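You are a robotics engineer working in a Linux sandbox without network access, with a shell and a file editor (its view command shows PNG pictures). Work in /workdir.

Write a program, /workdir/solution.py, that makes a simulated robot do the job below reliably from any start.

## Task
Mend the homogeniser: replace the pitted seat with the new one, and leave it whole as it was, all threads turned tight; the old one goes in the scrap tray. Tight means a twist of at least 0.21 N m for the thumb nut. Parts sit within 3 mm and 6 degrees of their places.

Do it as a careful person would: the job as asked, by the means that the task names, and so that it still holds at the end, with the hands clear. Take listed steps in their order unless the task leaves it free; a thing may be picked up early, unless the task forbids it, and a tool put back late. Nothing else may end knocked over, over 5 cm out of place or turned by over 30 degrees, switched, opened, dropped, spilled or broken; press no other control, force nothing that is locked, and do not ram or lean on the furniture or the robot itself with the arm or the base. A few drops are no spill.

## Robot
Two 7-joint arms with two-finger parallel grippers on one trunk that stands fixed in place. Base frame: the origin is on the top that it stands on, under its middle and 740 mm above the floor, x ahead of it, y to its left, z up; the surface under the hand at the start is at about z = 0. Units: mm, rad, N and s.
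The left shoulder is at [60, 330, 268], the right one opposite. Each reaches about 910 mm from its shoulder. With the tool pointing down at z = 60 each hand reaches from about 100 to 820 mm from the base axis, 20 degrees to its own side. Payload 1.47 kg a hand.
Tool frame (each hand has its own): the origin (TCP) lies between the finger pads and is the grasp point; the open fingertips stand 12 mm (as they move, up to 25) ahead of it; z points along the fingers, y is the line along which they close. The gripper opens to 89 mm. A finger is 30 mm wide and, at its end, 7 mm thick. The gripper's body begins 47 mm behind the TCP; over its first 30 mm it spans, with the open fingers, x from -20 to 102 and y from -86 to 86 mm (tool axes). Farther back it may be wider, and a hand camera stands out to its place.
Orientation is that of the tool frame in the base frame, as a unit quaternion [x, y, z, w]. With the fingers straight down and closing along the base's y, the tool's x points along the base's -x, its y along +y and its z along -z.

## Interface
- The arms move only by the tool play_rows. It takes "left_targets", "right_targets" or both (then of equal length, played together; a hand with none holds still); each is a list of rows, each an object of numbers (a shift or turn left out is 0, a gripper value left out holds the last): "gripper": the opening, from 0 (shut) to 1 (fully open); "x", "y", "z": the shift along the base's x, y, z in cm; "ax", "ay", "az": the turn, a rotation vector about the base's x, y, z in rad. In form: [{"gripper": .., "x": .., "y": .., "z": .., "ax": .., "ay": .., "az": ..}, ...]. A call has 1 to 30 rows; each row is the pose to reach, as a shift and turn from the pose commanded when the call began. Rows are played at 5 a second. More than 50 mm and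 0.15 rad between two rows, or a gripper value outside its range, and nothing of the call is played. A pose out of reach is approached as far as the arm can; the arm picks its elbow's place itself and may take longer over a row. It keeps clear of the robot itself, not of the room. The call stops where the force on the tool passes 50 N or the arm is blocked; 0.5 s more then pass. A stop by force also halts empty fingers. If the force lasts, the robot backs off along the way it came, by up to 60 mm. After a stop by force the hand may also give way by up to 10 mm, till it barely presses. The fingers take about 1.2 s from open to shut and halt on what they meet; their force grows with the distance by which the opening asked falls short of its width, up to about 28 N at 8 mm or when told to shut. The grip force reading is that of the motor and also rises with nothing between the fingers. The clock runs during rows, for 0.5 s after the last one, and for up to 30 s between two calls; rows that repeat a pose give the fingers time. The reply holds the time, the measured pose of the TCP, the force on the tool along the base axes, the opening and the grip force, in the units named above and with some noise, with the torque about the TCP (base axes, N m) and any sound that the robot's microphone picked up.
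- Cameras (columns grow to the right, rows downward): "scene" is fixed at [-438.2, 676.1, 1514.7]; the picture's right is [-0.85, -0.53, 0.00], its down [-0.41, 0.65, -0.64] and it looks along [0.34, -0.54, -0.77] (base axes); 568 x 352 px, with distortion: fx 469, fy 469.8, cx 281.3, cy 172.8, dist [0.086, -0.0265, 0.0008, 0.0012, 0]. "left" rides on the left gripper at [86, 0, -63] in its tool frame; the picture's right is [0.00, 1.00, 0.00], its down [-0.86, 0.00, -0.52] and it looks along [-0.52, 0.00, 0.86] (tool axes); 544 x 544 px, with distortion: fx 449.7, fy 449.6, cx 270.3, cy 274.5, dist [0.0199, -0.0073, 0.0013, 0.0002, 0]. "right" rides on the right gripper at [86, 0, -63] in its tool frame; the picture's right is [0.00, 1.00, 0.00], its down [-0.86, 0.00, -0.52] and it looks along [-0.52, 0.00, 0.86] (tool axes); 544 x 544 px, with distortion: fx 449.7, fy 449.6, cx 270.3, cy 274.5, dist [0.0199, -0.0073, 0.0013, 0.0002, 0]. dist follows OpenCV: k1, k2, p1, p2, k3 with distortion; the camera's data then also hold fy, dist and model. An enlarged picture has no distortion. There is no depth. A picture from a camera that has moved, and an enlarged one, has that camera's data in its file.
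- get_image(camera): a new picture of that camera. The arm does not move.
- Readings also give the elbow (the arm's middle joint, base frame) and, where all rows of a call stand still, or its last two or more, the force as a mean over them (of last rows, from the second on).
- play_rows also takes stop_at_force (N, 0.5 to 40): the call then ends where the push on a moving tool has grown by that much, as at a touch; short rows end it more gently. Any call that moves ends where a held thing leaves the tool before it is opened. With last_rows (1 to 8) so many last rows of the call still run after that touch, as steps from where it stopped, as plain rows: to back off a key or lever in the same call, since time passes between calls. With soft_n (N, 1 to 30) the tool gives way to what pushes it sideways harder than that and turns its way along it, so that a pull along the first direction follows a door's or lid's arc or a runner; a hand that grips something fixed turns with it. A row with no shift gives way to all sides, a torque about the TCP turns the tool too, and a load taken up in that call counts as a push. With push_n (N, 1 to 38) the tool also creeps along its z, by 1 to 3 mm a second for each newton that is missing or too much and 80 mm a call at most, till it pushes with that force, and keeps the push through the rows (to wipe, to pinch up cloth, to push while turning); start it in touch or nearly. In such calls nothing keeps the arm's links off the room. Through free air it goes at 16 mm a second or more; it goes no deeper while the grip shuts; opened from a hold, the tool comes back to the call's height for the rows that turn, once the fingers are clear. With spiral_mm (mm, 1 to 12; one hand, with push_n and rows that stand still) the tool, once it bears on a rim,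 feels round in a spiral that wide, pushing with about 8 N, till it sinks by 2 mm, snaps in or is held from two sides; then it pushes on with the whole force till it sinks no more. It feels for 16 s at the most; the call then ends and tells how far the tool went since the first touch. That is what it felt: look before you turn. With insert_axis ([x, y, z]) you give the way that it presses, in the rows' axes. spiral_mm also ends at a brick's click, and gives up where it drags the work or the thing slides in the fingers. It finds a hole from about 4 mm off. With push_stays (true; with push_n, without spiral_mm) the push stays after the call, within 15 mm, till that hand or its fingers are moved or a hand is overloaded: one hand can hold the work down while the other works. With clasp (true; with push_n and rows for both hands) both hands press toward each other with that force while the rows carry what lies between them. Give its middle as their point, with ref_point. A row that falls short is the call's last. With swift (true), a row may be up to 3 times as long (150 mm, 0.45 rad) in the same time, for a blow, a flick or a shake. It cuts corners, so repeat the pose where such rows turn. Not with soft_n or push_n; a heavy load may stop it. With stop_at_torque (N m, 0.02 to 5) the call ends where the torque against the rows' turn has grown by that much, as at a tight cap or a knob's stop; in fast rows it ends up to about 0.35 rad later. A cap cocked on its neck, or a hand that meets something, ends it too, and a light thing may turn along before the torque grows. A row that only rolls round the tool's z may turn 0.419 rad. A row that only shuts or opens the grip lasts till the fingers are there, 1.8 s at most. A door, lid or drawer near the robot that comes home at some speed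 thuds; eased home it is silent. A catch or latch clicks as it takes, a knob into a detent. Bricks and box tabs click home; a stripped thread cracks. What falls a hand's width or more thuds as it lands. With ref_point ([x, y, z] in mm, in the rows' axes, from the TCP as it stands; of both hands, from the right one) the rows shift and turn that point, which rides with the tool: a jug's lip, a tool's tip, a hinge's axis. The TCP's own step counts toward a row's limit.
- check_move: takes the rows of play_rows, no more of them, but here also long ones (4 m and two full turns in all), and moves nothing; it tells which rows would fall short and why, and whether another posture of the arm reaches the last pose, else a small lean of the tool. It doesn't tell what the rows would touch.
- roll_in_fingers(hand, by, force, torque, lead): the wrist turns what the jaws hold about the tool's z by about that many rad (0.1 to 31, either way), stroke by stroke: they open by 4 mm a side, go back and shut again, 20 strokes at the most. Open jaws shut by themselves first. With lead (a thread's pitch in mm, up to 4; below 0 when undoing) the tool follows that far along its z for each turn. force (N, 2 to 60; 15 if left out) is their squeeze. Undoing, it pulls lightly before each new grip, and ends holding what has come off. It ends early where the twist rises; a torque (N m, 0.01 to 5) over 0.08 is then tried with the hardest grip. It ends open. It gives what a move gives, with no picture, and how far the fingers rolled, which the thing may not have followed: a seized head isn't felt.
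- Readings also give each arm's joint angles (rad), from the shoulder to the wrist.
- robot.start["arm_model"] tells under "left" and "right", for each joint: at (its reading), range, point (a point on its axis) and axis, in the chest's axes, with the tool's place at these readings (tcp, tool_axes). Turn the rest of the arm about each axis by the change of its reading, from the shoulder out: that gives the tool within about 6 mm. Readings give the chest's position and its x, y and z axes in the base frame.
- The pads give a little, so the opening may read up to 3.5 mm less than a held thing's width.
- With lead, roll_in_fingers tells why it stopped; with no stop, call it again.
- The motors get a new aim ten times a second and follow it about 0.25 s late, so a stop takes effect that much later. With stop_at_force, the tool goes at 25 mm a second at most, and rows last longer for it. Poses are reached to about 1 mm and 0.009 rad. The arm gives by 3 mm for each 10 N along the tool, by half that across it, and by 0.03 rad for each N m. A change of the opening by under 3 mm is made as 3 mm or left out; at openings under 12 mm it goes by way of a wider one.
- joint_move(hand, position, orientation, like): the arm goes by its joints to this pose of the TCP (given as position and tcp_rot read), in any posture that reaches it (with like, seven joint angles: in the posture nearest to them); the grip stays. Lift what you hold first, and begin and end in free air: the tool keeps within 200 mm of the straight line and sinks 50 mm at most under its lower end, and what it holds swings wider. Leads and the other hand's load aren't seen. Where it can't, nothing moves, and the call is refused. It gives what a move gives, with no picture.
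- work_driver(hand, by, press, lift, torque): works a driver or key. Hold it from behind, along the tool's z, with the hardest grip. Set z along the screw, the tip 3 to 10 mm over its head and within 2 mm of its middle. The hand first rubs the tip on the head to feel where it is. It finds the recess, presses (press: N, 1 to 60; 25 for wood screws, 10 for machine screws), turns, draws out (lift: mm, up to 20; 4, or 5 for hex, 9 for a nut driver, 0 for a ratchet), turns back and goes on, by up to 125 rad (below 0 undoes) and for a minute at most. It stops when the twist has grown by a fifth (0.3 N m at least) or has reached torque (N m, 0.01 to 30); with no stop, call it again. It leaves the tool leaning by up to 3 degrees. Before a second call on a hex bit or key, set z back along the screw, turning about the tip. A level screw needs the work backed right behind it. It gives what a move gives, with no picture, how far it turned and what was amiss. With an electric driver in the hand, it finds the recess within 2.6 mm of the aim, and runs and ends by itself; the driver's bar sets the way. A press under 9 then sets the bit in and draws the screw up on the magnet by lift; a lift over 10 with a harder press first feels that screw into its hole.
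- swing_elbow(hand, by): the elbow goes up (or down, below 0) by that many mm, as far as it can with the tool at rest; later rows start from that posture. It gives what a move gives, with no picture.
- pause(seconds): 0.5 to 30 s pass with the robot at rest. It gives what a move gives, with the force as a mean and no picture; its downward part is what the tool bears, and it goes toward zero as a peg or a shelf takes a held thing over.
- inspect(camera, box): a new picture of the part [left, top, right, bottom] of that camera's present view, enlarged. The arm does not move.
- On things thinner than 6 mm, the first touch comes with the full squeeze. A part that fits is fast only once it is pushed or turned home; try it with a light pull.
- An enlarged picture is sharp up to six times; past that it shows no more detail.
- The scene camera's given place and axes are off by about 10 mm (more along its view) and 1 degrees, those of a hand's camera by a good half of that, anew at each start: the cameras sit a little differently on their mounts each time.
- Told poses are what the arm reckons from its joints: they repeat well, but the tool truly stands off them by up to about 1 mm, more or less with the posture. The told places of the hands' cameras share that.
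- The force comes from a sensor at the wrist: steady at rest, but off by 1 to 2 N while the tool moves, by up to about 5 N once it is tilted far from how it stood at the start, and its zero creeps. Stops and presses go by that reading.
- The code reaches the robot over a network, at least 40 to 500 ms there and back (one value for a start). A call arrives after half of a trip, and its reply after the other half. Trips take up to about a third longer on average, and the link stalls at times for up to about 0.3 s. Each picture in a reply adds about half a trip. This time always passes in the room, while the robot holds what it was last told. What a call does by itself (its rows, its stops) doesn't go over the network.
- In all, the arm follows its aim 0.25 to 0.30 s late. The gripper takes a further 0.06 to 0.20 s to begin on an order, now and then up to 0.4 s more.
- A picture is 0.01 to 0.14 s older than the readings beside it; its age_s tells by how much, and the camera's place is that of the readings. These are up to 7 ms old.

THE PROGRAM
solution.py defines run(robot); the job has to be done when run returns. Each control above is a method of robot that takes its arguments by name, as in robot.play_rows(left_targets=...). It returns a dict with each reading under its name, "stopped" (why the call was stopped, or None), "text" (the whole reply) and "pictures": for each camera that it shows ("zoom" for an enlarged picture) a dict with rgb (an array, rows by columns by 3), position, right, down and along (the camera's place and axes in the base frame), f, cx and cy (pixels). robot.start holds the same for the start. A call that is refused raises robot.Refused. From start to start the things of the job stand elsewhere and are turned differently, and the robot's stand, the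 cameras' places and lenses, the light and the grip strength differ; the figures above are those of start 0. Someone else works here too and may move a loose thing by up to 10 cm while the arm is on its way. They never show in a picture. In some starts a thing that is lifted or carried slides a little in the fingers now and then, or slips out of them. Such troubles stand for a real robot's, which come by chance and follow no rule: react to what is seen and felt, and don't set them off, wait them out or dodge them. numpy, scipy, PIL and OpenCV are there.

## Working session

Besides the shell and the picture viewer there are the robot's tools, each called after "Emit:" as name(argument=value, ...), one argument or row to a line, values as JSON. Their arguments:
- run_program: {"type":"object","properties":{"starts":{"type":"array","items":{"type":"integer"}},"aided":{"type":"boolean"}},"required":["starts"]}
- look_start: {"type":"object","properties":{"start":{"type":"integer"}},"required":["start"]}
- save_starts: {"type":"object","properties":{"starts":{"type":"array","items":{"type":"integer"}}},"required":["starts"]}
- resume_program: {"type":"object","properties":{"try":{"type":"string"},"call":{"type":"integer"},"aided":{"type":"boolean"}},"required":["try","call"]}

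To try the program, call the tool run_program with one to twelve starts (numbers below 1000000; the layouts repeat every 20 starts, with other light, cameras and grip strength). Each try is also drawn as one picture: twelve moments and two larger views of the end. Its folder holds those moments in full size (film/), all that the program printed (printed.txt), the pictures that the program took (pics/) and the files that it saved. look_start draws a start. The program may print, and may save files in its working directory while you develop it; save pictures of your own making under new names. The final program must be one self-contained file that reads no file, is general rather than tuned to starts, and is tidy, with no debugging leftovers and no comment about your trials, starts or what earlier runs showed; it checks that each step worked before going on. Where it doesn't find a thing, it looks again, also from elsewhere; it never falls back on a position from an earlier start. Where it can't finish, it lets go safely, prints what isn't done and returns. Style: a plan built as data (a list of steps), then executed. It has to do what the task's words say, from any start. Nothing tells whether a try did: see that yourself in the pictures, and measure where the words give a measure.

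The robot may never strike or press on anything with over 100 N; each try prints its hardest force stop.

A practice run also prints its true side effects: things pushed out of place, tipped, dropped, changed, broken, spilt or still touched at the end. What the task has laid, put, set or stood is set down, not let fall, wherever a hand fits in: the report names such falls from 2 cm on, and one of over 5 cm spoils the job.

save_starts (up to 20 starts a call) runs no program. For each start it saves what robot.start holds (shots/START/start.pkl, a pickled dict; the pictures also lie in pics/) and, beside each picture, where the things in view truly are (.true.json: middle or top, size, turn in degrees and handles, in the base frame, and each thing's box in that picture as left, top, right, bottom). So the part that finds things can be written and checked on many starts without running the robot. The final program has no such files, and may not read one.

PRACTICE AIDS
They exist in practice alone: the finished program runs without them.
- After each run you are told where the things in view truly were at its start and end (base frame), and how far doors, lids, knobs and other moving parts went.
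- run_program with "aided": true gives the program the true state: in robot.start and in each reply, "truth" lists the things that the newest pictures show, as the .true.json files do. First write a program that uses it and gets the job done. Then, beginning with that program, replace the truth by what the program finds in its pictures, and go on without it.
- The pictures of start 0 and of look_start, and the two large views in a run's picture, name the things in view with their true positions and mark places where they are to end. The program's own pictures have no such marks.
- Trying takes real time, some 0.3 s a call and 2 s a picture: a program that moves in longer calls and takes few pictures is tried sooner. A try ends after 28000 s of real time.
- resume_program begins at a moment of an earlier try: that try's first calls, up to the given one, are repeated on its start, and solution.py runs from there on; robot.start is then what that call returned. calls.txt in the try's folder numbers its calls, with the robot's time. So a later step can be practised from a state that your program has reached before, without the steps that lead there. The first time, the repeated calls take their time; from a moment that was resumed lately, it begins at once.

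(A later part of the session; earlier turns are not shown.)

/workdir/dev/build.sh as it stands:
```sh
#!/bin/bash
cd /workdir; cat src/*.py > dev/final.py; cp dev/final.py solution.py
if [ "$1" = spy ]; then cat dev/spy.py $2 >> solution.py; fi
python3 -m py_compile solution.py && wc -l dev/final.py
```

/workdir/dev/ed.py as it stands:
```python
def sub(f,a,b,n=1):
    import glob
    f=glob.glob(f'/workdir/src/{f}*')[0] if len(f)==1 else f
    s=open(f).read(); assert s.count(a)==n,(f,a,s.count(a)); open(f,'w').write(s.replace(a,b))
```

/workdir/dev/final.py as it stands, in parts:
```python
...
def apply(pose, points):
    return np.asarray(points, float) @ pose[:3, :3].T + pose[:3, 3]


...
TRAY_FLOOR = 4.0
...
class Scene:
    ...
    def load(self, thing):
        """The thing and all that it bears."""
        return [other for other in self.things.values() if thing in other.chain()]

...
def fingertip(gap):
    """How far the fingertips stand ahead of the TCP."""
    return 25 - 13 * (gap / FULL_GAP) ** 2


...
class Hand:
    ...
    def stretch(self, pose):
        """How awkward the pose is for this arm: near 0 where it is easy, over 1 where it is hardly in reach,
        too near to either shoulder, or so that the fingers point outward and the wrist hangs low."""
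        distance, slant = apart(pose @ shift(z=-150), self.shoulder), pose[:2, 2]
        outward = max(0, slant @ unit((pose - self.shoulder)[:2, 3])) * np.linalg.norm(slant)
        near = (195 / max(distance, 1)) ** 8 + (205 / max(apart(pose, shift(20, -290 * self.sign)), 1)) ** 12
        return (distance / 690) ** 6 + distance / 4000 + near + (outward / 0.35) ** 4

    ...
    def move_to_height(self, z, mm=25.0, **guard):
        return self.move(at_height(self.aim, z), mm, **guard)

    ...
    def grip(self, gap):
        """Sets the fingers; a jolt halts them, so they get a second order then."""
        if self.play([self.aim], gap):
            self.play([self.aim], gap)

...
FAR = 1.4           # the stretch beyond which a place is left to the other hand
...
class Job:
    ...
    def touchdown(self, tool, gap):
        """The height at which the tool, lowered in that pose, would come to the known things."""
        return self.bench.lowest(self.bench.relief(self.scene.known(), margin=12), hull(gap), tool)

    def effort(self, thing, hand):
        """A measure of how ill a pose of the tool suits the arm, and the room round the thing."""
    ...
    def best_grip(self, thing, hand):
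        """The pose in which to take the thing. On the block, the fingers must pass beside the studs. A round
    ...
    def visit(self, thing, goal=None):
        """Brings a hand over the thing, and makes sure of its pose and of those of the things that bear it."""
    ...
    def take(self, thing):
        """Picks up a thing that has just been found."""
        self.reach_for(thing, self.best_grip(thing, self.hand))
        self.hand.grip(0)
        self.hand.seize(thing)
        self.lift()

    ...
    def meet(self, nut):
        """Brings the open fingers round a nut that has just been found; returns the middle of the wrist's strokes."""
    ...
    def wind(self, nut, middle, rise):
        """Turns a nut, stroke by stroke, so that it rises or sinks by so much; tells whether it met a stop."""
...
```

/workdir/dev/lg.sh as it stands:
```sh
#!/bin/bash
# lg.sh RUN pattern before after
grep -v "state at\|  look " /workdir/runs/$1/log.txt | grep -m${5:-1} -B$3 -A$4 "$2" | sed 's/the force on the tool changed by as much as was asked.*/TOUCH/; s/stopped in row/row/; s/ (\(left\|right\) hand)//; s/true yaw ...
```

```bash
cd /workdir; r=029_start44; grep -E "STEP" runs/$r/log.txt | awk '{printf "%s:%s%s ", $1, $3, $4}'; echo; awk '/STEP run_down first/{p=1} p' runs/$r/log.txt | grep -E "STEP|see .*nut|see yoke|torque" | cut -c1-170;  awk '/STEP tighten/{p=1; printf "\n%s %s: ", $3,$4} /STEP inspect/{p=0} p && /Tz/ {match($0,/h-?[0-9]+ F/); h=substr($0,RSTART+1,RLENGTH-3); match($0,/Tz[^ ]*/); t=substr($0,RSTART+2,RLENGTH-2); match($0,/ g[0-9.]+/); g=substr($0,RSTART+2,RLENGTH-2); printf "%s/%s%s ", h, t, (g>35?"o":"")}' runs/$r/log.txt
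```

```text
0.0:surveycpu 41.2:calibrateleft 107.0:calibrateright 151.4:unscrewfirst 296.4:unscrewsecond 447.4:take_offyoke 490.2:take_offguide 535.6:scrappitted 573.5:fitnew 643.8:fitguide 687.2:fitplunger 690.2:fitspring 694.1:fityoke 750.4:fitsecond 788.0:fitfirst 824.3:run_downfirst 973.6:run_downsecond 1087.2:tightensecond 1146.9:tightenfirst 1176.7:tightensecond 1207.2:inspectyoke 
 824.3 STEP run_down first nut cpu 126
 827.2     see first nut 0.73 (347.0,-229.7,113.8 y-58.5 t0.0) err [0.  0.3 0.3] true yaw 1.0 tilt 0 
 943.8     see first nut 0.75 (346.9,-229.6,107.2 y-58.5 t0.0) err [-0.1  0.4  1.7] true yaw -18.0 tilt 0 
 973.6     see first nut 0.76 (346.8,-229.7,105.9 y-58.6 t0.0) err [-0.2  0.3  1.4] true yaw 60.0 tilt 0 
 973.6 STEP run_down second nut cpu 129
 986.1     see second nut 0.73 (304.9,-161.2,114.1 y-58.5 t0.0) err [-0.1 -0.2  0.6] true yaw 26.0 tilt 0 
1075.4   #507 r play8 [305.3,-161.6,135.4] h-37 F[-0.1,-1.4,-0.2] Tz-0.06 g29.2 J[12,-29,24,158,15,49,60] stopped in row 8 (right hand): the torque grew by the amount ask
1087.2     see second nut 0.70 (305.3,-161.6,108.3 y-58.6 t0.0) err [ 0.3 -0.6  0.8] true yaw -159.0 tilt 0 
1087.2 STEP tighten second nut cpu 132
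1089.9     see second nut 0.72 (304.9,-161.5,108.0 y-58.5 t0.0) err [-0.1 -0.5  0.5] true yaw -159.0 tilt 0 
1146.9 STEP tighten first nut cpu 133
1152.7     see first nut 0.77 (346.6,-229.4,105.1 y-58.5 t0.0) err [-0.4  0.6  0.6] true yaw 61.0 tilt 0 
1176.7 STEP tighten second nut cpu 134
1180.7     see second nut 0.69 (305.0,-161.5,107.6 y-58.5 t0.0) err [-0.  -0.5  0.1] true yaw 112.0 tilt 0 
1207.2 STEP inspect yoke first nut second nut cpu 135
1217.8     see yoke 0.78 (326.1,-195.4,92.0 y-58.9 t1.2) err [-0.8  0.5 -2. ] true yaw -59.0 tilt 2 
1221.2     see first nut 0.75 (346.7,-229.6,105.1 y-58.6 t0.0) err [-0.3  0.4  0.6] true yaw 59.0 tilt 0 
1233.8     see second nut 0.75 (305.2,-161.3,107.9 y-58.5 t0.0) err [ 0.2 -0.3  0.4] true yaw 99.0 tilt 0 

tighten second: 122/-0.02o 35/-0.02o 35/-0.01o 35/-0.01o 120/-0.01o 119/-0.04 119/0.09 115/0.14 110/0.12 107/0.13 103/0.16 99/0.17 94/0.18 90/0.19 87/0.21 83/0.21 79/0.23 77/0.23 76/0.21 72/0.22 68/0.24 66/0.23 65/0.21 61/0.26 59/0.27 58/0.23 56/0.23 55/0.25 53/0.26 52/0.26 50/0.24 49/0.26 47/0.27 46/0.2 42/0.27 40/0.31 39/0.35 37/0.3 36/0.31 34/0.3 33/0.31 31/0.33 30/0.37 28/0.32 28/-0.01o 
tighten first: -58/-0.02o 20/-0.01o 20/-0.02o 20/-0.01o 105/-0.01o 104/0.03 103/0.29 102/0.25 101/0.24 99/0.25 98/0.21 93/0.17 89/0.07 82/0.43 81/-0.02o 
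tighten second: 122/-0.01o 35/-0.02o 35/-0.01o 35/-0.01o 120/-0.01o 120/0.0 119/0.29 118/0.37 116/0.34 114/0.36 113/0.33 111/0.36 110/0.34 108/0.36 107/0.37 105/0.34 105/-0.01o 
```

```bash
cd /workdir; cat > /tmp/e.py <<'EOF'
import sys; sys.path.insert(0,'/workdir/dev')
from ed import sub
sub('6','''    def handiest(self, thing, goal=None):
        """The hand that can best take the thing; it is a help if it can reach the goal, too."""
        return min(self.hands, key=lambda hand: self.effort(thing, hand)(self.best_grip(thing, hand))
                   + 0.1 * (hand is not self.hand) + (0 if goal is None else min(hand.stretch(goal), FAR)))
''','''    def serves(self, hand, goal):
        """Whether the hand can work at the goal, or at least no worse than the other one."""
        return hand.stretch(goal) <= max(FAR, min(other.stretch(goal) for other in self.hands))

    def handiest(self, thing, goal=None):
        """The hand that can best take the thing; it is a help if it can bring it to the goal, too."""

        def cost(hand):
            onward = 0 if goal is None else min(hand.stretch(goal), 1) if self.serves(hand, goal) else 1.6
            return self.effort(thing, hand)(self.best_grip(thing, hand)) + onward + 0.1 * (hand is not self.hand)

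        return min(self.hands, key=cost)
''')
sub('6','''        for _ in range(6):
            self.visit(thing, goal)
            ready = thing.fitted or thing.parked
            self.take(thing)
            if ready and self.hand.stretch(goal) <= max(FAR, min(hand.stretch(goal) for hand in self.hands)):
''','''        for moves in range(6):
            self.visit(thing, goal)
            ready = thing.fitted or thing.parked
            self.take(thing)
            if ready and (self.serves(self.hand, goal) or moves > 3):
''')
sub('6','''            if proud < (2.5 if stopped else 0.7):
                return
            stopped = self.wind(nut, self.meet(nut), 0.2 - proud)''','''            if proud < (2.5 if stopped else 1.0):
                return
            stopped = self.wind(nut, self.meet(nut), 0.3 - proud)''')
EOF
python3 /tmp/e.py; dev/build.sh spy; for r in 029_start41 029_start46 029_start47 029_start48 029_start50; do echo == $r; W=150 dev/lg.sh $r "PRINT fit" 6 22 1 | grep -v CHECK | sed -E 's/ J\[[^]]*\]//'; done
```

```text
1473 dev/final.py
== 029_start41
 656.4 #332 r play17 [339.4,-279.1,129.7] h-74 F[0.1,-0.2,0.2] Tz0.01 g43.7 
 656.4 see yoke 0.93 (338.9,-278.8,-0.0 y-73.6 t0.0) err [-0.1 0.2 -0. ] ty -73.0 tilt 0 
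 657.9 #335 r play1 [339.4,-279.0,129.9] h-74 F[0.2,-0.3,0.2] Tz0.01 g43.7 
 659.3 #336 r play4 [339.3,-278.7,45.3] h-74 F[0.3,-0.1,0.0] Tz0.01 g43.7 
 661.5 #337 r play8 [339.2,-278.4,27.6] h-73 F[-1.5,-0.3,3.7] Tz0.01 g43.7 
 663.0 #338 r play1 [339.2,-278.9,25.5] h-73 F[-0.1,-0.2,0.1] Tz0.01 g0.0 
 663.0 PRINT fit yoke: the fingers missed the yoke
 663.0 STEP free_hand cpu 118
 664.6 #339 r play1 [339.1,-278.9,25.4] h-73 F[-0.5,-0.1,-0.3] Tz0.01 g40.2 
 665.4 #340 r play1 [339.2,-278.8,25.5] h-73 F[-0.6,-0.1,-0.3] Tz0.01 g40.2 
 668.8 #341 r play14 [339.0,-278.8,189.9] h-73 F[0.1,-0.3,-0.1] Tz0.01 g40.2 
 668.8 STEP fit yoke cpu 118
 670.0 #343 r play2 [338.6,-279.4,128.7] h-73 F[-0.3,-0.1,-0.5] Tz0.01 g44.1 
 670.0 see yoke 0.16 (346.3,-277.9,-0.0 y-76.1 t0.0) err [-46.7 20.1 -0. ] ty -76.0 tilt 0 
 670.0 see yoke 0.88 (392.0,-298.5,-0.0 y-76.2 t0.0) err [-1. -0.5 -0. ] ty -76.0 tilt 0 
 670.0 see yoke 0.00 
 679.7 #346 r play11 [392.6,-298.1,129.6] h-76 F[0.4,0.1,0.2] Tz0.01 g44.1 
 679.7 see yoke 0.91 (392.0,-297.7,-0.0 y-76.3 t0.0) err [-1. 0.3 -0. ] ty -76.0 tilt 0 
 682.8 #349 r play9 [392.1,-297.9,129.7] h-76 F[0.0,0.1,-0.1] Tz0.0 g44.1 
 684.2 #350 r play4 [392.2,-297.7,44.9] h-76 F[0.0,-0.1,0.0] Tz0.0 g44.1 
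 686.4 #351 r play8 [392.6,-297.7,26.1] h-76 F[0.2,-0.2,0.0] Tz0.01 g44.1 
 687.8 #352 r play1 [392.3,-297.7,26.0] h-76 F[0.3,-0.4,0.0] Tz0.01 g26.1 
 689.4 #353 r play7 [392.9,-297.3,47.9] h-76 F[0.0,-0.2,-0.2] Tz0.01 g0.0 row 6: the held thing left the tool; the commanded 
 689.4 PRINT fit yoke: the yoke slipped out of the fingers
 689.4 STEP free_hand cpu 126
 691.0 #354 r play1 [392.8,-297.4,47.8] h-76 F[-0.1,-0.2,-0.2] Tz0.0 g40.2 
 691.8 #355 r play1 [392.8,-297.4,47.8] h-76 F[0.0,-0.2,-0.2] Tz0.0 g40.2 
 694.8 #356 r play12 [392.3,-297.1,189.8] h-76 F[0.0,-0.3,0.0] Tz0.0 g40.2 
 694.8 STEP fit yoke cpu 126
== 029_start46
 743.6 #379 r play10 [219.8,22.0,130.4] h60 F[-0.4,0.0,0.3] Tz0.01 g47.3 
 743.6 see first nut 0.85 (220.1,21.9,-0.0 y60.0 t0.0) err [-0.9 -0.1 -0.5] ty 71.0 tilt 0 
 745.4 #382 r play1 [219.7,21.6,130.1] h60 F[-0.3,0.2,0.4] Tz0.01 g47.3 
 747.0 #383 r play4 [220.1,22.6,50.4] h60 F[-0.1,-0.2,0.5] Tz0.0 g47.3 
 749.7 #384 r play10 [220.1,22.2,27.5] h60 F[-0.3,0.1,0.2] Tz0.01 g47.3 
 751.5 #385 r play1 [220.1,22.2,27.4] h60 F[-0.4,0.2,0.3] Tz0.01 g0.0 
 751.5 PRINT fit first nut: the fingers missed the first nut
 751.5 STEP free_hand cpu 126
 753.0 #386 r play1 [220.1,22.2,27.4] h60 F[-0.3,0.1,0.2] Tz0.01 g40.1 
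 754.0 #387 r play1 [220.1,22.2,27.4] h60 F[-0.4,0.1,0.2] Tz0.01 g40.1 
 757.6 #388 r play14 [220.0,22.6,191.0] h60 F[0.0,0.0,0.2] Tz0.01 g40.1 
 757.6 STEP fit first nut cpu 126
 759.1 #390 r play2 [220.2,22.3,130.3] h60 F[0.0,-0.1,0.3] Tz0.0 g46.8 
 759.1 see first nut 0.00 
 759.1 see first nut 0.85 (168.0,27.0,-0.0 y60.0 t0.0) err [-1. -0. -0.5] ty 70.0 tilt 0 
 759.1 see first nut 0.00 
 762.2 #393 r play3 [167.7,26.3,129.6] h60 F[-0.3,-0.1,0.2] Tz0.01 g46.8 
 762.2 see first nut 0.81 (167.7,27.1,-0.0 y60.0 t0.0) err [-1.3 0.1 -0.5] ty 70.0 tilt 0 
 764.1 #396 r play1 [168.2,27.2,129.6] h60 F[-0.3,0.0,0.1] Tz0.01 g46.8 
 765.6 #397 r play4 [168.0,27.7,50.4] h60 F[-0.2,0.3,0.2] Tz0.01 g46.8 
 768.4 #398 r play10 [167.9,27.4,27.4] h60 F[-0.2,0.2,0.3] Tz0.01 g46.8 
 769.9 #399 r play1 [168.0,27.4,27.5] h60 F[-0.2,0.1,0.4] Tz0.01 g29.3 
 772.1 #400 r play7 [168.0,27.5,58.0] h60 F[-0.8,0.0,0.1] Tz0.0 g29.3 
 777.3 #402 r play21 [222.0,-160.9,154.9] h59 F[-0.2,-0.3,-0.2] Tz0.01 g29.3 
 777.3 see block 0.82 (222.4,-121.1,0.0 y-90.8 t0.0) err [-0.6 -0.1 -0.5] ty -91.0 tilt 0 
 777.3 see first nut 0.84 (220.7,-162.6,125.7 y59.3 t0.6) err [-1.4 -1.6 -1.8] ty 70.0 tilt 0 HELD
 779.6 #404 r play1 [223.0,-158.9,157.3] h59 F[-0.5,0.2,0.0] Tz0.0 g29.3 
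 781.5 #405 r play9 [223.3,-158.6,148.5] h59 F[-0.7,-0.2,1.2] Tz0.01 g29.3 row 6: TOUCH
 782.9 #406 r play6 [223.5,-158.5,148.5] h59 F[-0.6,-0.3,0.7] Tz0.0 g29.3 row 3: TOUCH
== 029_start47
 535.2 see new seat 0.70 (373.4,221.7,4.0 y89.4 t0.0) err [ 0.4 -0.3 0. ] ty -91.0 tilt 0 
 537.3 #281 l play1 [373.0,221.3,190.2] h-31 F[-0.4,-0.5,0.2] Tz0.0 g41.6 
 539.2 #282 l play6 [373.1,221.3,55.0] h-31 F[-0.3,-0.1,0.4] Tz0.0 g41.6 
 541.5 #283 l play8 [373.3,221.3,36.4] h-31 F[-0.4,-0.1,0.2] Tz0.01 g41.6 
 543.0 #284 l play1 [373.2,221.3,36.5] h-31 F[-0.5,0.0,0.6] Tz0.0 g23.7 
 544.7 #285 l play6 [373.1,221.0,62.5] h-31 F[-0.4,-0.2,0.1] Tz-0.01 g0.0 row 6: the held thing left the tool; the commanded 
 544.7 PRINT fit new seat: the new seat slipped out of the fingers
 544.7 STEP free_hand cpu 101
 546.2 #286 l play1 [372.9,221.0,62.3] h-31 F[-0.4,-0.3,-0.1] Tz-0.01 g40.0 
 547.1 #287 l play1 [373.0,221.0,62.3] h-31 F[-0.3,0.0,0.1] Tz-0.01 g40.0 
 550.0 #288 l play11 [373.0,221.2,190.6] h-31 F[-0.3,-0.3,0.0] Tz0.0 g40.0 
 550.0 STEP fit new seat cpu 101
 551.6 #290 l play3 [372.9,220.2,130.2] h-32 F[-0.6,-0.7,0.2] Tz-0.01 g42.9 
 551.6 see new seat 0.31 (344.3,417.1,0.0 y-31.2 t0.0) err [-25.7 199.1 -4. ] ty -88.0 tilt 0 
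 551.6 see new seat 0.30 (321.4,418.9,12.0 y-36.8 t90.0) err [-55.8 206.4 -1. ] ty -88.0 tilt 0 
 551.6 see new seat 0.65 (372.4,216.3,8.1 y28.9 t4.0) err [ 2.1 -1.2 4.1] ty -88.0 tilt 0 
 551.6 see new seat 0.00 
 564.0 #293 l play1 [371.7,215.6,130.0] h-32 F[-0.2,0.1,-0.1] Tz0.0 g48.1 
 565.4 #294 l play3 [372.0,216.0,59.1] h-32 F[-0.6,0.0,0.0] Tz-0.01 g48.1 
 567.7 #295 l play8 [372.7,215.7,40.6] h-32 F[-0.6,-0.3,0.1] Tz0.0 g48.1 
 569.4 #296 l play1 [371.7,215.4,40.7] h-32 F[-0.6,-0.5,0.4] Tz-0.01 g23.7 
 571.1 #297 l play5 [372.5,215.8,63.0] h-32 F[-0.6,-0.1,-0.6] Tz-0.01 g23.7 
 575.4 #300 l play14 [220.1,18.8,62.8] h-61 F[-0.6,-0.4,-0.4] Tz0.0 g23.7 
 575.4 see new seat 0.90 (217.3,24.0,24.1 y-60.7 t0.8) err [-1.6 1.9 -1.9] ty -117.0 tilt 0 HELD
 577.6 #302 l play3 [219.1,18.7,44.5] h-61 F[-0.5,-0.3,-0.6] Tz-0.01 g23.7 
 579.3 #303 l play8 [220.1,18.9,36.7] h-61 F[-0.5,0.2,0.4] Tz-0.01 g23.7 row 5: TOUCH
 580.6 #304 l play1 [220.1,18.9,36.7] h-61 F[-0.5,0.0,-0.1] Tz0.0 g41.6 
 582.1 #305 l play4 [219.9,19.2,77.1] h-61 F[-0.4,-0.3,-0.1] Tz-0.01 g41.6 
 589.1 #307 l play30 [339.9,557.6,378.7] h-0 F[-0.5,-0.1,0.0] Tz0.0 g41.6 
== 029_start48
 603.4 #286 l play1 [370.8,558.9,190.3] h27 F[-0.6,0.4,0.5] Tz0.01 g41.6 
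 605.4 #287 l play6 [371.1,559.4,55.1] h27 F[-0.6,-0.1,0.1] Tz0.01 g41.6 
 607.9 #288 l play8 [370.4,559.2,36.5] h27 F[-0.5,0.3,0.2] Tz0.01 g41.6 
 609.5 #289 l play1 [370.5,559.1,36.6] h27 F[-0.4,0.3,0.5] Tz0.01 g23.7 
 611.5 #290 l play6 [370.6,558.9,62.8] h27 F[-0.4,0.1,-0.1] Tz0.01 g23.7 
 614.9 #292 l play30 [277.1,397.8,74.3] h14 F[-0.3,0.4,0.3] Tz0.01 g0.0 row 12: the held thing left the tool; the commanded
 614.9 PRINT fit new seat: the new seat slipped out of the fingers
 614.9 STEP free_hand cpu 101
 616.6 #293 l play1 [277.0,397.9,74.2] h14 F[-0.3,0.3,0.3] Tz0.01 g40.0 
 619.5 #294 l play10 [276.7,397.6,190.3] h14 F[-0.5,0.4,0.3] Tz0.0 g40.0 
 619.5 STEP fit new seat cpu 101
 621.3 #296 l play3 [277.2,397.8,130.4] h14 F[-0.5,0.2,0.5] Tz0.01 g43.2 
 621.3 see new seat 0.77 (264.5,409.1,-0.0 y13.6 t0.0) err [-0.5 -0.9 -0. ] ty -98.0 tilt 0 
 621.3 see new seat 0.00 
 624.1 #299 l play1 [264.2,408.4,129.8] h14 F[-0.6,0.5,0.4] Tz0.01 g43.2 
 625.9 #300 l play4 [263.8,408.5,50.9] h14 F[-0.3,0.4,0.6] Tz0.01 g43.2 
 628.3 #301 l play8 [264.9,408.7,31.7] h14 F[-0.5,0.3,0.6] Tz0.01 g43.2 
 629.9 #302 l play1 [264.9,408.7,31.8] h14 F[-0.5,0.2,0.8] Tz0.02 g23.9 
 632.2 #303 l play7 [264.3,408.5,62.7] h14 F[-0.3,0.6,-0.2] Tz0.0 g23.9 
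 639.4 #305 l play30 [333.9,267.2,177.9] h-94 F[-0.2,0.1,0.0] Tz0.01 g23.9 
 640.7 #306 l play2 [324.3,250.8,159.4] h-94 F[-0.2,0.5,0.1] Tz0.01 g23.9 
 640.7 see block 0.83 (324.2,252.1,0.0 y85.3 t0.0) err [ 0.2 0.1 -0.5] ty -95.0 tilt 0 
 640.7 see new seat 0.85 (324.2,252.0,126.5 y-94.2 t0.6) err [ 0.1 2. -0.5] ty 154.0 tilt 0 HELD
 643.4 #308 l play1 [324.0,250.7,160.4] h-95 F[-0.5,0.5,0.0] Tz0.01 g23.9 
 650.2 #309 l play30 [324.6,250.8,85.6] h-95 F[-0.6,0.4,0.0] Tz0.01 g23.9 
 653.3 #310 l play15 [324.4,250.4,61.9] h-95 F[-0.8,0.7,1.1] Tz0.01 g23.9 row 12: TOUCH
 654.7 #311 l play6 [324.4,250.5,61.8] h-95 F[-0.7,0.6,1.1] Tz0.01 g23.9 row 3: TOUCH
 658.2 SPIRAL
 658.2 #312 l play1 [323.7,251.7,56.1] h-95 F[-0.2,0.9,0.9] Tz0.01 g23.9 row 1: it sank and bears again, or is held from 
== 029_start50
 730.6 see yoke 0.88 (299.6,-0.8,-0.0 y84.3 t0.0) err [-0.4 0.2 -0. ] ty -96.0 tilt 0 
 732.6 #348 l play1 [299.9,-0.2,129.1] h-96 F[-0.2,-0.1,-0.1] Tz-0.01 g43.6 ['head pan, tilt: [-0.274, 1.059]']
 734.1 #349 l play4 [299.6,-1.0,44.4] h-96 F[-0.4,-0.9,-0.6] Tz-0.01 g43.6 ['head pan, tilt: [-0.274, 1.059]']
 736.5 #350 l play8 [299.6,-0.7,25.9] h-96 F[-0.2,0.3,-0.2] Tz-0.01 g43.6 ['head pan, tilt: [-0.274, 1.059]']
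 738.1 #351 l play1 [299.4,-0.6,25.9] h-96 F[-1.6,1.4,3.0] Tz0.04 g26.0 ['head pan, tilt: [-0.274, 1.059]']
 740.0 #352 l play7 [299.7,-0.5,54.5] h-96 F[-0.6,0.3,-0.6] Tz-0.01 g0.0 row 7: the held thing left the tool; the commanded 
 740.0 PRINT fit yoke: the yoke slipped out of the fingers
 740.0 STEP free_hand cpu 121
 741.8 #353 l play1 [300.2,-0.4,54.5] h-96 F[-0.5,0.1,-0.1] Tz-0.01 g40.0 ['head pan, tilt: [-0.274, 1.059]']
 742.8 #354 l play1 [300.1,-0.4,54.4] h-96 F[-0.6,0.0,-0.2] Tz-0.01 g40.0 ['head pan, tilt: [-0.274, 1.059]']
 746.0 #355 l play12 [299.9,-0.6,190.1] h-96 F[-0.5,0.1,-0.4] Tz-0.02 g40.0 ['head pan, tilt: [-0.274, 1.059]']
 746.0 STEP fit yoke cpu 121
 747.7 #357 l play3 [299.4,-0.6,130.1] h-96 F[-0.8,0.1,0.0] Tz-0.01 g44.0 ['head pan, tilt: [-0.274, 1.059]']
 747.7 see yoke 0.89 (296.6,-0.7,-0.0 y86.3 t0.0) err [-0.4 0.3 -0. ] ty -94.0 tilt 0 
 747.7 see yoke 0.00 
 755.8 #360 l play1 [296.2,-0.8,130.4] h-94 F[-0.1,0.2,-0.2] Tz-0.01 g44.0 ['head pan, tilt: [-0.274, 1.059]']
 757.3 #361 l play4 [296.7,-0.1,45.4] h-94 F[-0.5,-0.1,-0.1] Tz-0.01 g44.0 ['head pan, tilt: [-0.274, 1.059]']
 759.7 #362 l play8 [296.6,-0.7,26.7] h-94 F[-0.5,-0.3,0.0] Tz-0.01 g44.0 ['head pan, tilt: [-0.274, 1.059]']
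 761.3 #363 l play1 [296.5,-0.5,26.7] h-94 F[-0.7,-0.7,0.3] Tz-0.01 g26.0 ['head pan, tilt: [-0.274, 1.059]']
 763.4 #364 l play7 [296.4,-0.4,56.3] h-94 F[-0.3,-0.3,-2.2] Tz-0.02 g26.0 ['head pan, tilt: [-0.274, 1.059]']
 769.3 #366 l play24 [232.7,-235.3,155.1] h-95 F[-0.1,0.2,-2.0] Tz0.0 g26.0 ['head pan, tilt: [-0.274, 1.059]']
 769.3 see block 0.88 (232.5,-235.7,0.0 y84.4 t0.0) err [-0.5 0.3 -0.5] ty -96.0 tilt 0 
 769.3 see yoke 0.91 (232.8,-234.7,127.5 y84.7 t0.4) err [-1.2 0.2 -0.5] ty -95.0 tilt 0 HELD
 771.8 #368 l play1 [232.6,-235.7,155.1] h-96 F[-0.3,0.4,-2.0] Tz-0.01 g26.0 ['head pan, tilt: [-0.274, 1.059]']
 776.0 #369 l play17 [232.7,-235.9,120.7] h-96 F[-0.6,-0.1,-2.0] Tz-0.01 g26.0 row 17: TOUCH
 777.3 #370 l play1 [232.7,-235.9,120.7] h-96 F[-0.7,-0.1,-0.1] Tz-0.01 g43.6 ['head pan, tilt: [-0.274, 1.059]']
 778.9 #371 l play4 [232.3,-236.3,161.4] h-96 F[-0.6,0.1,-0.6] Tz-0.01 g43.6 ['head pan, tilt: [-0.274, 1.059]']
 781.0 #373 l play5 [231.9,-235.5,190.2] h-96 F[-0.4,-0.4,-0.3] Tz-0.01 g43.6 ['head pan, tilt: [-0.274, 1.059]']
 781.0 see block 0.83 (232.5,-235.2,0.0 y84.6 t0.0) err [-0.5 0.8 -0.5] ty -96.0 tilt 0 
```

```bash
cd /workdir; cat > /tmp/e.py <<'EOF'
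import sys; sys.path.insert(0,'/workdir/dev')
from ed import sub
sub('4','thing.radius) > TRAY_FLOOR, spots)]','thing.radius) > TRAY_FLOOR + 1, spots)]')
sub('4','((ground <= TRAY_FLOOR) | (way','((ground < TRAY_FLOOR + 1) | (way')
sub('6','''        hand.move_to_height(np.clip(self.touchdown(grip, gap) + 12, grip[2, 3], hand.aim[2, 3]))
''','''        top = max(apply(part.pose, part.points)[:, 2].max() for part in self.scene.load(thing))
        clear = max(self.touchdown(grip, gap), top + fingertip(gap)) + 12
        hand.move_to_height(np.clip(clear, grip[2, 3], hand.aim[2, 3]))
''')
EOF
python3 /tmp/e.py; dev/build.sh spy
```

```text
1475 dev/final.py
```

Emit:
run_program(
  starts=[50,49,51,52,53,54,55,56,57,58,59,70],
  aided=true,
)

```text
start 50: the program ran to its end; ended at 1348 s after 670 calls; force stops 0; side effects: none; picture: runs/030_start50/film.png
truly, at the start (base frame, mm): homogeniser block middle [233.0, -235.0, 61.0], turned -96.0 degrees; new seat middle [298.0, 318.0, 13.0], turned -90.0 degrees; valve guide middle [233.0, -236.0, 44.0], turned -96.0 degrees; valve plunger middle [233.0, -235.0, 77.0], turned -96.0 degrees; yoke middle [234.0, -235.0, 100.0], turned -96.0 degrees; thumb nut middle [237.0, -196.0, 114.0], turned -96.0 degrees; thumb nut middle [229.0, -275.0, 114.0], turned -96.0 degrees; wipes pack middle [585.0, -570.0, 38.0], turned -90.0 degrees; scrap tray middle [314.0, -484.0, 9.0], turned -108.0 degrees; leaflet middle [475.0, -123.0, 133.0], turned -99.0 degrees
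truly, at the end (base frame, mm): homogeniser block middle [233.0, -236.0, 61.0], turned -96.0 degrees; valve guide middle [233.0, -236.0, 44.0], turned -95.0 degrees; valve plunger middle [233.0, -236.0, 77.0], turned -96.0 degrees; yoke middle [233.0, -235.0, 100.0], turned -96.0 degrees; thumb nut middle [237.0, -196.0, 115.0], turned 77.0 degrees; thumb nut middle [229.0, -275.0, 114.0], turned -6.0 degrees; pitted seat middle [314.0, -484.0, 13.0], turned 162.0 degrees; scrap top [314.0, -484.0, 4.0], turned -108.0 degrees; scrap tray middle [314.0, -484.0, 9.0], turned -108.0 degrees; wipes pack middle [585.0, -570.0, 38.0], turned -90.0 degrees
721 fit yoke: the fingers missed the yoke
1348 The homogeniser is mended.

start 49: the program ran to its end; ended at 1207 s after 682 calls; force stops 0; side effects: none; picture: runs/030_start49/film.png
truly, at the start (base frame, mm): homogeniser block middle [256.0, -240.0, 61.0], turned -93.0 degrees; new seat middle [312.0, 272.0, 13.0], turned -90.0 degrees; valve guide middle [256.0, -240.0, 44.0], turned -93.0 degrees; valve plunger middle [256.0, -240.0, 77.0], turned -93.0 degrees; yoke middle [256.0, -240.0, 100.0], turned -92.0 degrees; thumb nut middle [258.0, -200.0, 114.0], turned -93.0 degrees; thumb nut middle [254.0, -280.0, 114.0], turned -93.0 degrees; scrap top [283.0, -561.0, 4.0], turned -106.0 degrees; leaflet middle [503.0, -150.0, 133.0], turned -110.0 degrees; scrap tray middle [283.0, -561.0, 9.0], turned -106.0 degrees
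truly, at the end (base frame, mm): homogeniser block middle [256.0, -240.0, 61.0], turned -93.0 degrees; new seat middle [256.0, -240.0, 33.0], turned 178.0 degrees; valve guide middle [256.0, -240.0, 44.0], turned -93.0 degrees; valve plunger middle [256.0, -240.0, 77.0], turned -93.0 degrees; valve spring middle [256.0, -240.0, 82.0], turned -93.0 degrees; yoke middle [256.0, -239.0, 100.0], turned -93.0 degrees; thumb nut middle [258.0, -200.0, 114.0], turned -152.0 degrees; thumb nut middle [254.0, -280.0, 115.0], turned 144.0 degrees; pitted seat middle [284.0, -564.0, 13.0], turned 135.0 degrees; scrap top [283.0, -562.0, 4.0], turned -106.0 degrees; scrap tray middle [283.0, -562.0, 9.0], turned -106.0 degrees
1207 The homogeniser is mended.

start 51: the program ran to its end; ended at 1322 s after 646 calls; force stops 0; side effects: none; picture: runs/030_start51/film.png
truly, at the start (base frame, mm): homogeniser block middle [193.0, 137.0, 61.0], turned -127.0 degrees; new seat middle [367.0, 315.0, 13.0], turned -83.0 degrees; valve guide middle [193.0, 137.0, 44.0], turned -127.0 degrees; valve plunger middle [193.0, 137.0, 77.0], turned -127.0 degrees; yoke middle [194.0, 137.0, 100.0], turned -127.0 degrees; thumb nut middle [217.0, 169.0, 114.0], turned -127.0 degrees; thumb nut middle [169.0, 105.0, 114.0], turned -127.0 degrees; scrap top [386.0, -439.0, 4.0], turned -91.0 degrees; leaflet middle [591.0, -160.0, 133.0], turned -84.0 degrees
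truly, at the end (base frame, mm): homogeniser block middle [193.0, 137.0, 61.0], turned -127.0 degrees; valve guide middle [194.0, 137.0, 44.0], turned -127.0 degrees; valve plunger middle [194.0, 137.0, 77.0], turned -126.0 degrees; yoke middle [193.0, 137.0, 100.0], turned -128.0 degrees; thumb nut middle [217.0, 169.0, 115.0], turned -177.0 degrees; thumb nut middle [169.0, 105.0, 114.0], turned 126.0 degrees; pitted seat middle [387.0, -440.0, 13.0], turned 149.0 degrees; scrap top [387.0, -439.0, 4.0], turned -91.0 degrees; scrap tray middle [387.0, -439.0, 9.0], turned -91.0 degrees
313 unscrew first nut: the first nut slipped out of the fingers
545 take off guide: the guide slipped out of the fingers
1322 The homogeniser is mended.

start 52: the program ran to its end; ended at 1104 s after 641 calls; force stops 0; side effects: none; picture: runs/030_start52/film.png
truly, at the start (base frame, mm): homogeniser block middle [166.0, 18.0, 61.0], turned -135.0 degrees; new seat middle [307.0, 192.0, 13.0], turned -94.0 degrees; valve guide middle [166.0, 18.0, 44.0], turned -135.0 degrees; valve plunger middle [166.0, 18.0, 77.0], turned -135.0 degrees; yoke middle [166.0, 18.0, 100.0], turned -135.0 degrees; thumb nut middle [194.0, 46.0, 114.0], turned -135.0 degrees; thumb nut middle [137.0, -11.0, 114.0], turned -135.0 degrees; scrap top [293.0, -630.0, 4.0], turned -69.0 degrees; leaflet middle [455.0, -292.0, 133.0], turned -99.0 degrees; spares tray middle [315.0, 192.0, 9.0], turned -94.0 degrees; wipes pack middle [585.0, -670.0, 38.0], turned -90.0 degrees; glove pack middle [585.0, 270.0, 38.0], turned -90.0 degrees; scrap tray middle [293.0, -630.0, 9.0], turned -69.0 degrees
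truly, at the end (base frame, mm): homogeniser block middle [166.0, 18.0, 61.0], turned -135.0 degrees; new seat middle [166.0, 18.0, 33.0], turned 166.0 degrees; valve guide middle [165.0, 18.0, 44.0], turned -135.0 degrees; valve plunger middle [165.0, 19.0, 77.0], turned -135.0 degrees; yoke middle [165.0, 18.0, 100.0], turned -135.0 degrees; thumb nut middle [194.0, 46.0, 114.0], turned -111.0 degrees; thumb nut middle [137.0, -11.0, 114.0], turned 121.0 degrees; pitted seat middle [295.0, -631.0, 13.0], turned 141.0 degrees; scrap top [294.0, -630.0, 4.0], turned -69.0 degrees; scrap tray middle [294.0, -630.0, 9.0], turned -69.0 degrees; wipes pack middle [585.0, -670.0, 38.0], turned -90.0 degrees
633 fit second nut: the fingers missed the second nut
657 fit second nut: the second nut slipped out of the fingers
1104 The homogeniser is mended.

start 53: the program ran to its end; ended at 1146 s after 643 calls; force stops 0; side effects: none; picture: runs/030_start53/film.png
truly, at the start (base frame, mm): homogeniser block middle [167.0, 138.0, 61.0], turned -136.0 degrees; new seat middle [373.0, 344.0, 13.0], turned -84.0 degrees; valve guide middle [167.0, 138.0, 44.0], turned -136.0 degrees; valve plunger middle [167.0, 138.0, 77.0], turned -136.0 degrees; valve spring middle [167.0, 138.0, 82.0], turned -136.0 degrees; yoke middle [167.0, 138.0, 100.0], turned -136.0 degrees; thumb nut middle [196.0, 166.0, 114.0], turned -136.0 degrees; thumb nut middle [138.0, 110.0, 114.0], turned -136.0 degrees; scrap top [314.0, -440.0, 4.0], turned -104.0 degrees; leaflet middle [552.0, -123.0, 133.0], turned -81.0 degrees; spares tray middle [381.0, 345.0, 9.0], turned -84.0 degrees; glove pack middle [635.0, 420.0, 38.0], turned -90.0 degrees
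truly, at the end (base frame, mm): homogeniser block middle [167.0, 138.0, 61.0], turned -136.0 degrees; valve guide middle [167.0, 137.0, 44.0], turned -136.0 degrees; valve plunger middle [167.0, 137.0, 77.0], turned -135.0 degrees; valve spring middle [166.0, 136.0, 82.0], turned -135.0 degrees; yoke middle [166.0, 137.0, 100.0], turned -136.0 degrees; thumb nut middle [196.0, 166.0, 115.0], turned 45.0 degrees; thumb nut middle [138.0, 110.0, 114.0], turned -135.0 degrees; pitted seat middle [316.0, -441.0, 13.0], turned 166.0 degrees; scrap top [314.0, -440.0, 4.0], turned -104.0 degrees; scrap tray middle [314.0, -440.0, 9.0], turned -104.0 degrees
1146 The homogeniser is mended.

start 54: the program ran to its end; ended at 1098 s after 654 calls; force stops 0; side effects: none; picture: runs/030_start54/film.png
truly, at the start (base frame, mm): homogeniser block middle [361.0, 215.0, 61.0], turned -65.0 degrees; new seat middle [333.0, 449.0, 13.0], turned -86.0 degrees; valve guide middle [361.0, 215.0, 44.0], turned -65.0 degrees; valve plunger middle [361.0, 216.0, 77.0], turned -65.0 degrees; yoke middle [361.0, 216.0, 100.0], turned -65.0 degrees; thumb nut middle [344.0, 252.0, 114.0], turned -65.0 degrees; thumb nut middle [378.0, 179.0, 114.0], turned -65.0 degrees; scrap top [312.0, -304.0, 4.0], turned -81.0 degrees; spares tray middle [341.0, 450.0, 9.0], turned -86.0 degrees; leaflet middle [581.0, -11.0, 133.0], turned -94.0 degrees; glove pack middle [635.0, 520.0, 38.0], turned -90.0 degrees
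truly, at the end (base frame, mm): homogeniser block middle [361.0, 215.0, 61.0], turned -65.0 degrees; valve guide middle [361.0, 215.0, 44.0], turned -65.0 degrees; valve plunger middle [361.0, 215.0, 77.0], turned -66.0 degrees; yoke middle [361.0, 215.0, 100.0], turned -66.0 degrees; thumb nut middle [344.0, 252.0, 114.0], turned 121.0 degrees; thumb nut middle [378.0, 179.0, 115.0], turned -4.0 degrees; pitted seat middle [314.0, -303.0, 13.0], turned -171.0 degrees; scrap top [313.0, -304.0, 4.0], turned -81.0 degrees; spares tray middle [341.0, 450.0, 9.0], turned -86.0 degrees
680 fit second nut: the fingers missed the second nut
1098 The homogeniser is mended.

start 55: the program ran to its end; ended at 1264 s after 701 calls; force stops 0; side effects: none; picture: runs/030_start55/film.png
truly, at the start (base frame, mm): homogeniser block middle [160.0, 135.0, 61.0], turned -120.0 degrees; new seat middle [272.0, 615.0, 13.0], turned -90.0 degrees; valve guide middle [160.0, 135.0, 44.0], turned -120.0 degrees; valve plunger middle [160.0, 135.0, 77.0], turned -120.0 degrees; valve spring middle [160.0, 135.0, 82.0], turned -120.0 degrees; yoke middle [160.0, 135.0, 100.0], turned -120.0 degrees; thumb nut middle [140.0, 100.0, 114.0], turned -120.0 degrees; scrap top [331.0, -265.0, 4.0], turned -93.0 degrees; leaflet middle [497.0, 261.0, 133.0], turned -81.0 degrees; spares tray middle [280.0, 615.0, 9.0], turned -90.0 degrees; glove pack middle [585.0, 670.0, 38.0], turned -90.0 degrees; wipes pack middle [585.0, -270.0, 38.0], turned -90.0 degrees; scrap tray middle [331.0, -265.0, 9.0], turned -93.0 degrees
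truly, at the end (base frame, mm): homogeniser block middle [160.0, 135.0, 61.0], turned -120.0 degrees; valve guide middle [160.0, 135.0, 44.0], turned -120.0 degrees; valve plunger middle [160.0, 135.0, 77.0], turned -119.0 degrees; valve spring middle [160.0, 135.0, 82.0], turned -119.0 degrees; yoke middle [160.0, 134.0, 100.0], turned -120.0 degrees; thumb nut middle [180.0, 170.0, 115.0], turned 131.0 degrees; thumb nut middle [140.0, 100.0, 114.0], turned 50.0 degrees; pitted seat middle [333.0, -263.0, 13.0], turned -153.0 degrees; scrap top [331.0, -265.0, 4.0], turned -93.0 degrees; spares tray middle [280.0, 615.0, 9.0], turned -90.0 degrees; folded blue t-shirt middle [99.0, -662.0, 29.0], turned -89.0 degrees; glove pack middle [585.0, 670.0, 38.0], turned -90.0 degrees
803 fit first nut: the fingers missed the first nut
1264 The homogeniser is mended.

start 56: the program ran to its end; ended at 1026 s after 578 calls; force stops 0; side effects: none; picture: runs/030_start56/film.png
truly, at the start (base frame, mm): homogeniser block middle [234.0, -141.0, 61.0], turned -119.0 degrees; new seat middle [344.0, 163.0, 13.0], turned -89.0 degrees; valve guide middle [234.0, -141.0, 44.0], turned -119.0 degrees; valve plunger middle [234.0, -141.0, 77.0], turned -119.0 degrees; valve spring middle [234.0, -141.0, 82.0], turned -119.0 degrees; yoke middle [235.0, -141.0, 100.0], turned -119.0 degrees; thumb nut middle [254.0, -106.0, 114.0], turned -119.0 degrees; thumb nut middle [215.0, -176.0, 114.0], turned -119.0 degrees; scrap top [391.0, -604.0, 4.0], turned -67.0 degrees; scrap tray middle [391.0, -604.0, 9.0], turned -67.0 degrees; leaflet middle [529.0, -238.0, 133.0], turned -81.0 degrees; spares tray middle [352.0, 163.0, 9.0], turned -89.0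 degrees; wipes pack middle [635.0, -670.0, 38.0], turned -90.0 degrees
truly, at the end (base frame, mm): homogeniser block middle [234.0, -141.0, 61.0], turned -119.0 degrees; new seat middle [234.0, -141.0, 33.0], turned -179.0 degrees; valve guide middle [235.0, -141.0, 44.0], turned -120.0 degrees; valve plunger middle [235.0, -140.0, 77.0], turned -120.0 degrees; valve spring middle [235.0, -140.0, 82.0], turned -120.0 degrees; yoke middle [234.0, -140.0, 100.0], turned -119.0 degrees; thumb nut middle [254.0, -106.0, 114.0], turned -107.0 degrees; thumb nut middle [214.0, -176.0, 114.0], turned -45.0 degrees; pitted seat middle [392.0, -606.0, 13.0], turned 143.0 degrees; scrap top [391.0, -605.0, 4.0], turned -67.0 degrees; scrap tray middle [391.0, -605.0, 9.0], turned -67.0 degrees
1026 The homogeniser is mended.

start 57: the program ran to its end; ended at 1199 s after 617 calls; force stops 0; side effects: none; picture: runs/030_start57/film.png
truly, at the start (base frame, mm): homogeniser block middle [124.0, -27.0, 61.0], turned -92.0 degrees; valve guide middle [124.0, -27.0, 44.0], turned -92.0 degrees; valve plunger middle [124.0, -27.0, 77.0], turned -92.0 degrees; valve spring middle [124.0, -27.0, 82.0], turned -92.0 degrees; yoke middle [124.0, -27.0, 100.0], turned -92.0 degrees; thumb nut middle [125.0, 13.0, 114.0], turned -92.0 degrees; thumb nut middle [123.0, -67.0, 114.0], turned -92.0 degrees; scrap top [343.0, -158.0, 4.0], turned -113.0 degrees; leaflet middle [537.0, 259.0, 133.0], turned -102.0 degrees; scrap tray middle [343.0, -158.0, 9.0], turned -113.0 degrees; wipes pack middle [585.0, -270.0, 38.0], turned -90.0 degrees
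truly, at the end (base frame, mm): homogeniser block middle [123.0, -27.0, 61.0], turned -92.0 degrees; valve guide middle [123.0, -28.0, 44.0], turned -92.0 degrees; valve plunger middle [123.0, -28.0, 77.0], turned -92.0 degrees; valve spring middle [123.0, -28.0, 82.0], turned -92.0 degrees; yoke middle [122.0, -27.0, 100.0], turned -92.0 degrees; thumb nut middle [124.0, 13.0, 114.0], turned -179.0 degrees; thumb nut middle [122.0, -67.0, 115.0], turned 170.0 degrees; folded blue t-shirt middle [99.0, -662.0, 29.0], turned -89.0 degrees; glove pack middle [585.0, 670.0, 38.0], turned -90.0 degrees
1199 The homogeniser is mended.

start 58: the program ran to its end; ended at 1282 s after 665 calls; force stops 0; side effects: none; picture: runs/030_start58/film.png
truly, at the start (base frame, mm): homogeniser block middle [296.0, 233.0, 61.0], turned -102.0 degrees; new seat middle [313.0, 528.0, 13.0], turned -87.0 degrees; valve guide middle [296.0, 233.0, 44.0], turned -102.0 degrees; valve plunger middle [296.0, 233.0, 77.0], turned -102.0 degrees; yoke middle [297.0, 233.0, 100.0], turned -102.0 degrees; thumb nut middle [304.0, 272.0, 114.0], turned -102.0 degrees; thumb nut middle [288.0, 193.0, 114.0], turned -102.0 degrees; scrap top [323.0, -277.0, 4.0], turned -96.0 degrees; leaflet middle [540.0, 53.0, 133.0], turned -80.0 degrees; spares tray middle [321.0, 528.0, 9.0], turned -87.0 degrees; glove pack middle [585.0, 570.0, 38.0], turned -90.0 degrees
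truly, at the end (base frame, mm): homogeniser block middle [296.0, 233.0, 61.0], turned -101.0 degrees; valve guide middle [296.0, 233.0, 44.0], turned -101.0 degrees; valve plunger middle [296.0, 233.0, 77.0], turned -102.0 degrees; yoke middle [296.0, 233.0, 100.0], turned -102.0 degrees; thumb nut middle [303.0, 272.0, 115.0], turned 14.0 degrees; thumb nut middle [288.0, 194.0, 114.0], turned -96.0 degrees; pitted seat middle [325.0, -274.0, 13.0], turned -156.0 degrees; scrap top [323.0, -277.0, 4.0], turned -96.0 degrees; spares tray middle [321.0, 528.0, 9.0], turned -87.0 degrees; glove pack middle [585.0, 570.0, 38.0], turned -90.0 degrees
1146 tighten first nut: the left hand could not go on (out of reach)
1149 free hand : the left hand could not go on (out of reach)
1151 free hand : the left hand could not go on (out of reach)
1281 The homogeniser is mended.

start 59: the program ran to its end; ended at 1347 s after 642 calls; force stops 1, the hardest at 50 N; side effects: none; picture: runs/030_start59/film.png
truly, at the start (base frame, mm): homogeniser block middle [157.0, 72.0, 61.0], turned -126.0 degrees; new seat middle [300.0, 305.0, 13.0], turned -93.0 degrees; valve guide middle [157.0, 72.0, 44.0], turned -126.0 degrees; valve plunger middle [157.0, 72.0, 77.0], turned -126.0 degrees; yoke middle [157.0, 72.0, 100.0], turned -126.0 degrees; thumb nut middle [181.0, 105.0, 114.0], turned -126.0 degrees; thumb nut middle [133.0, 40.0, 114.0], turned -126.0 degrees; scrap top [322.0, -457.0, 4.0], turned -73.0 degrees; leaflet middle [545.0, -2.0, 133.0], turned -91.0 degrees; spares tray middle [308.0, 305.0, 9.0], turned -93.0 degrees; glove pack middle [585.0, 370.0, 38.0], turned -90.0 degrees; scrap tray middle [322.0, -457.0, 9.0],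 turned -73.0 degrees
truly, at the end (base frame, mm): homogeniser block middle [157.0, 72.0, 61.0], turned -127.0 degrees; valve guide middle [157.0, 72.0, 44.0], turned -126.0 degrees; valve plunger middle [157.0, 72.0, 77.0], turned -125.0 degrees; yoke middle [156.0, 73.0, 100.0], turned -127.0 degrees; thumb nut middle [181.0, 104.0, 114.0], turned 107.0 degrees; thumb nut middle [133.0, 40.0, 114.0], turned 146.0 degrees; pitted seat middle [325.0, -456.0, 13.0], turned 167.0 degrees; scrap top [323.0, -457.0, 4.0], turned -73.0 degrees; scrap tray middle [323.0, -457.0, 9.0], turned -73.0 degrees; wipes pack middle [585.0, -570.0, 38.0], turned -90.0 degrees
529 take off guide: the guide slipped out of the fingers
565 take off guide: the guide slipped out of the fingers
1347 The homogeniser is mended.

start 70: the program ran to its end; ended at 1437 s after 693 calls; force stops 0; side effects: none; picture: runs/030_start70/film.png
truly, at the start (base frame, mm): homogeniser block middle [233.0, -235.0, 61.0], turned -96.0 degrees; valve guide middle [233.0, -236.0, 44.0], turned -96.0 degrees; valve plunger middle [233.0, -235.0, 77.0], turned -96.0 degrees; valve spring middle [234.0, -235.0, 82.0], turned -96.0 degrees; yoke middle [234.0, -235.0, 100.0], turned -96.0 degrees; thumb nut middle [237.0, -196.0, 114.0], turned -96.0 degrees; thumb nut middle [229.0, -275.0, 114.0], turned -96.0 degrees; scrap top [314.0, -484.0, 4.0], turned -108.0 degrees; leaflet middle [475.0, -123.0, 133.0], turned -99.0 degrees; wipes pack middle [585.0, -570.0, 38.0], turned -90.0 degrees; scrap tray middle [314.0, -484.0, 9.0], turned -108.0 degrees
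truly, at the end (base frame, mm): homogeniser block middle [233.0, -236.0, 61.0], turned -96.0 degrees; valve guide middle [234.0, -236.0, 44.0], turned -96.0 degrees; valve plunger middle [233.0, -236.0, 77.0], turned -98.0 degrees; valve spring middle [233.0, -237.0, 82.0], turned -98.0 degrees; yoke middle [233.0, -235.0, 100.0], turned -96.0 degrees; thumb nut middle [237.0, -196.0, 114.0], turned 127.0 degrees; thumb nut middle [229.0, -275.0, 115.0], turned -33.0 degrees; pitted seat middle [314.0, -484.0, 13.0], turned 164.0 degrees; scrap top [314.0, -484.0, 4.0], turned -108.0 degrees; scrap tray middle [314.0, -484.0, 9.0], turned -108.0 degrees; wipes pack middle [585.0, -570.0, 38.0], turned -90.0 degrees
518 take off guide: the guide slipped out of the fingers
790 fit yoke: the yoke slipped out of the fingers
1436 The homogeniser is mended.
```

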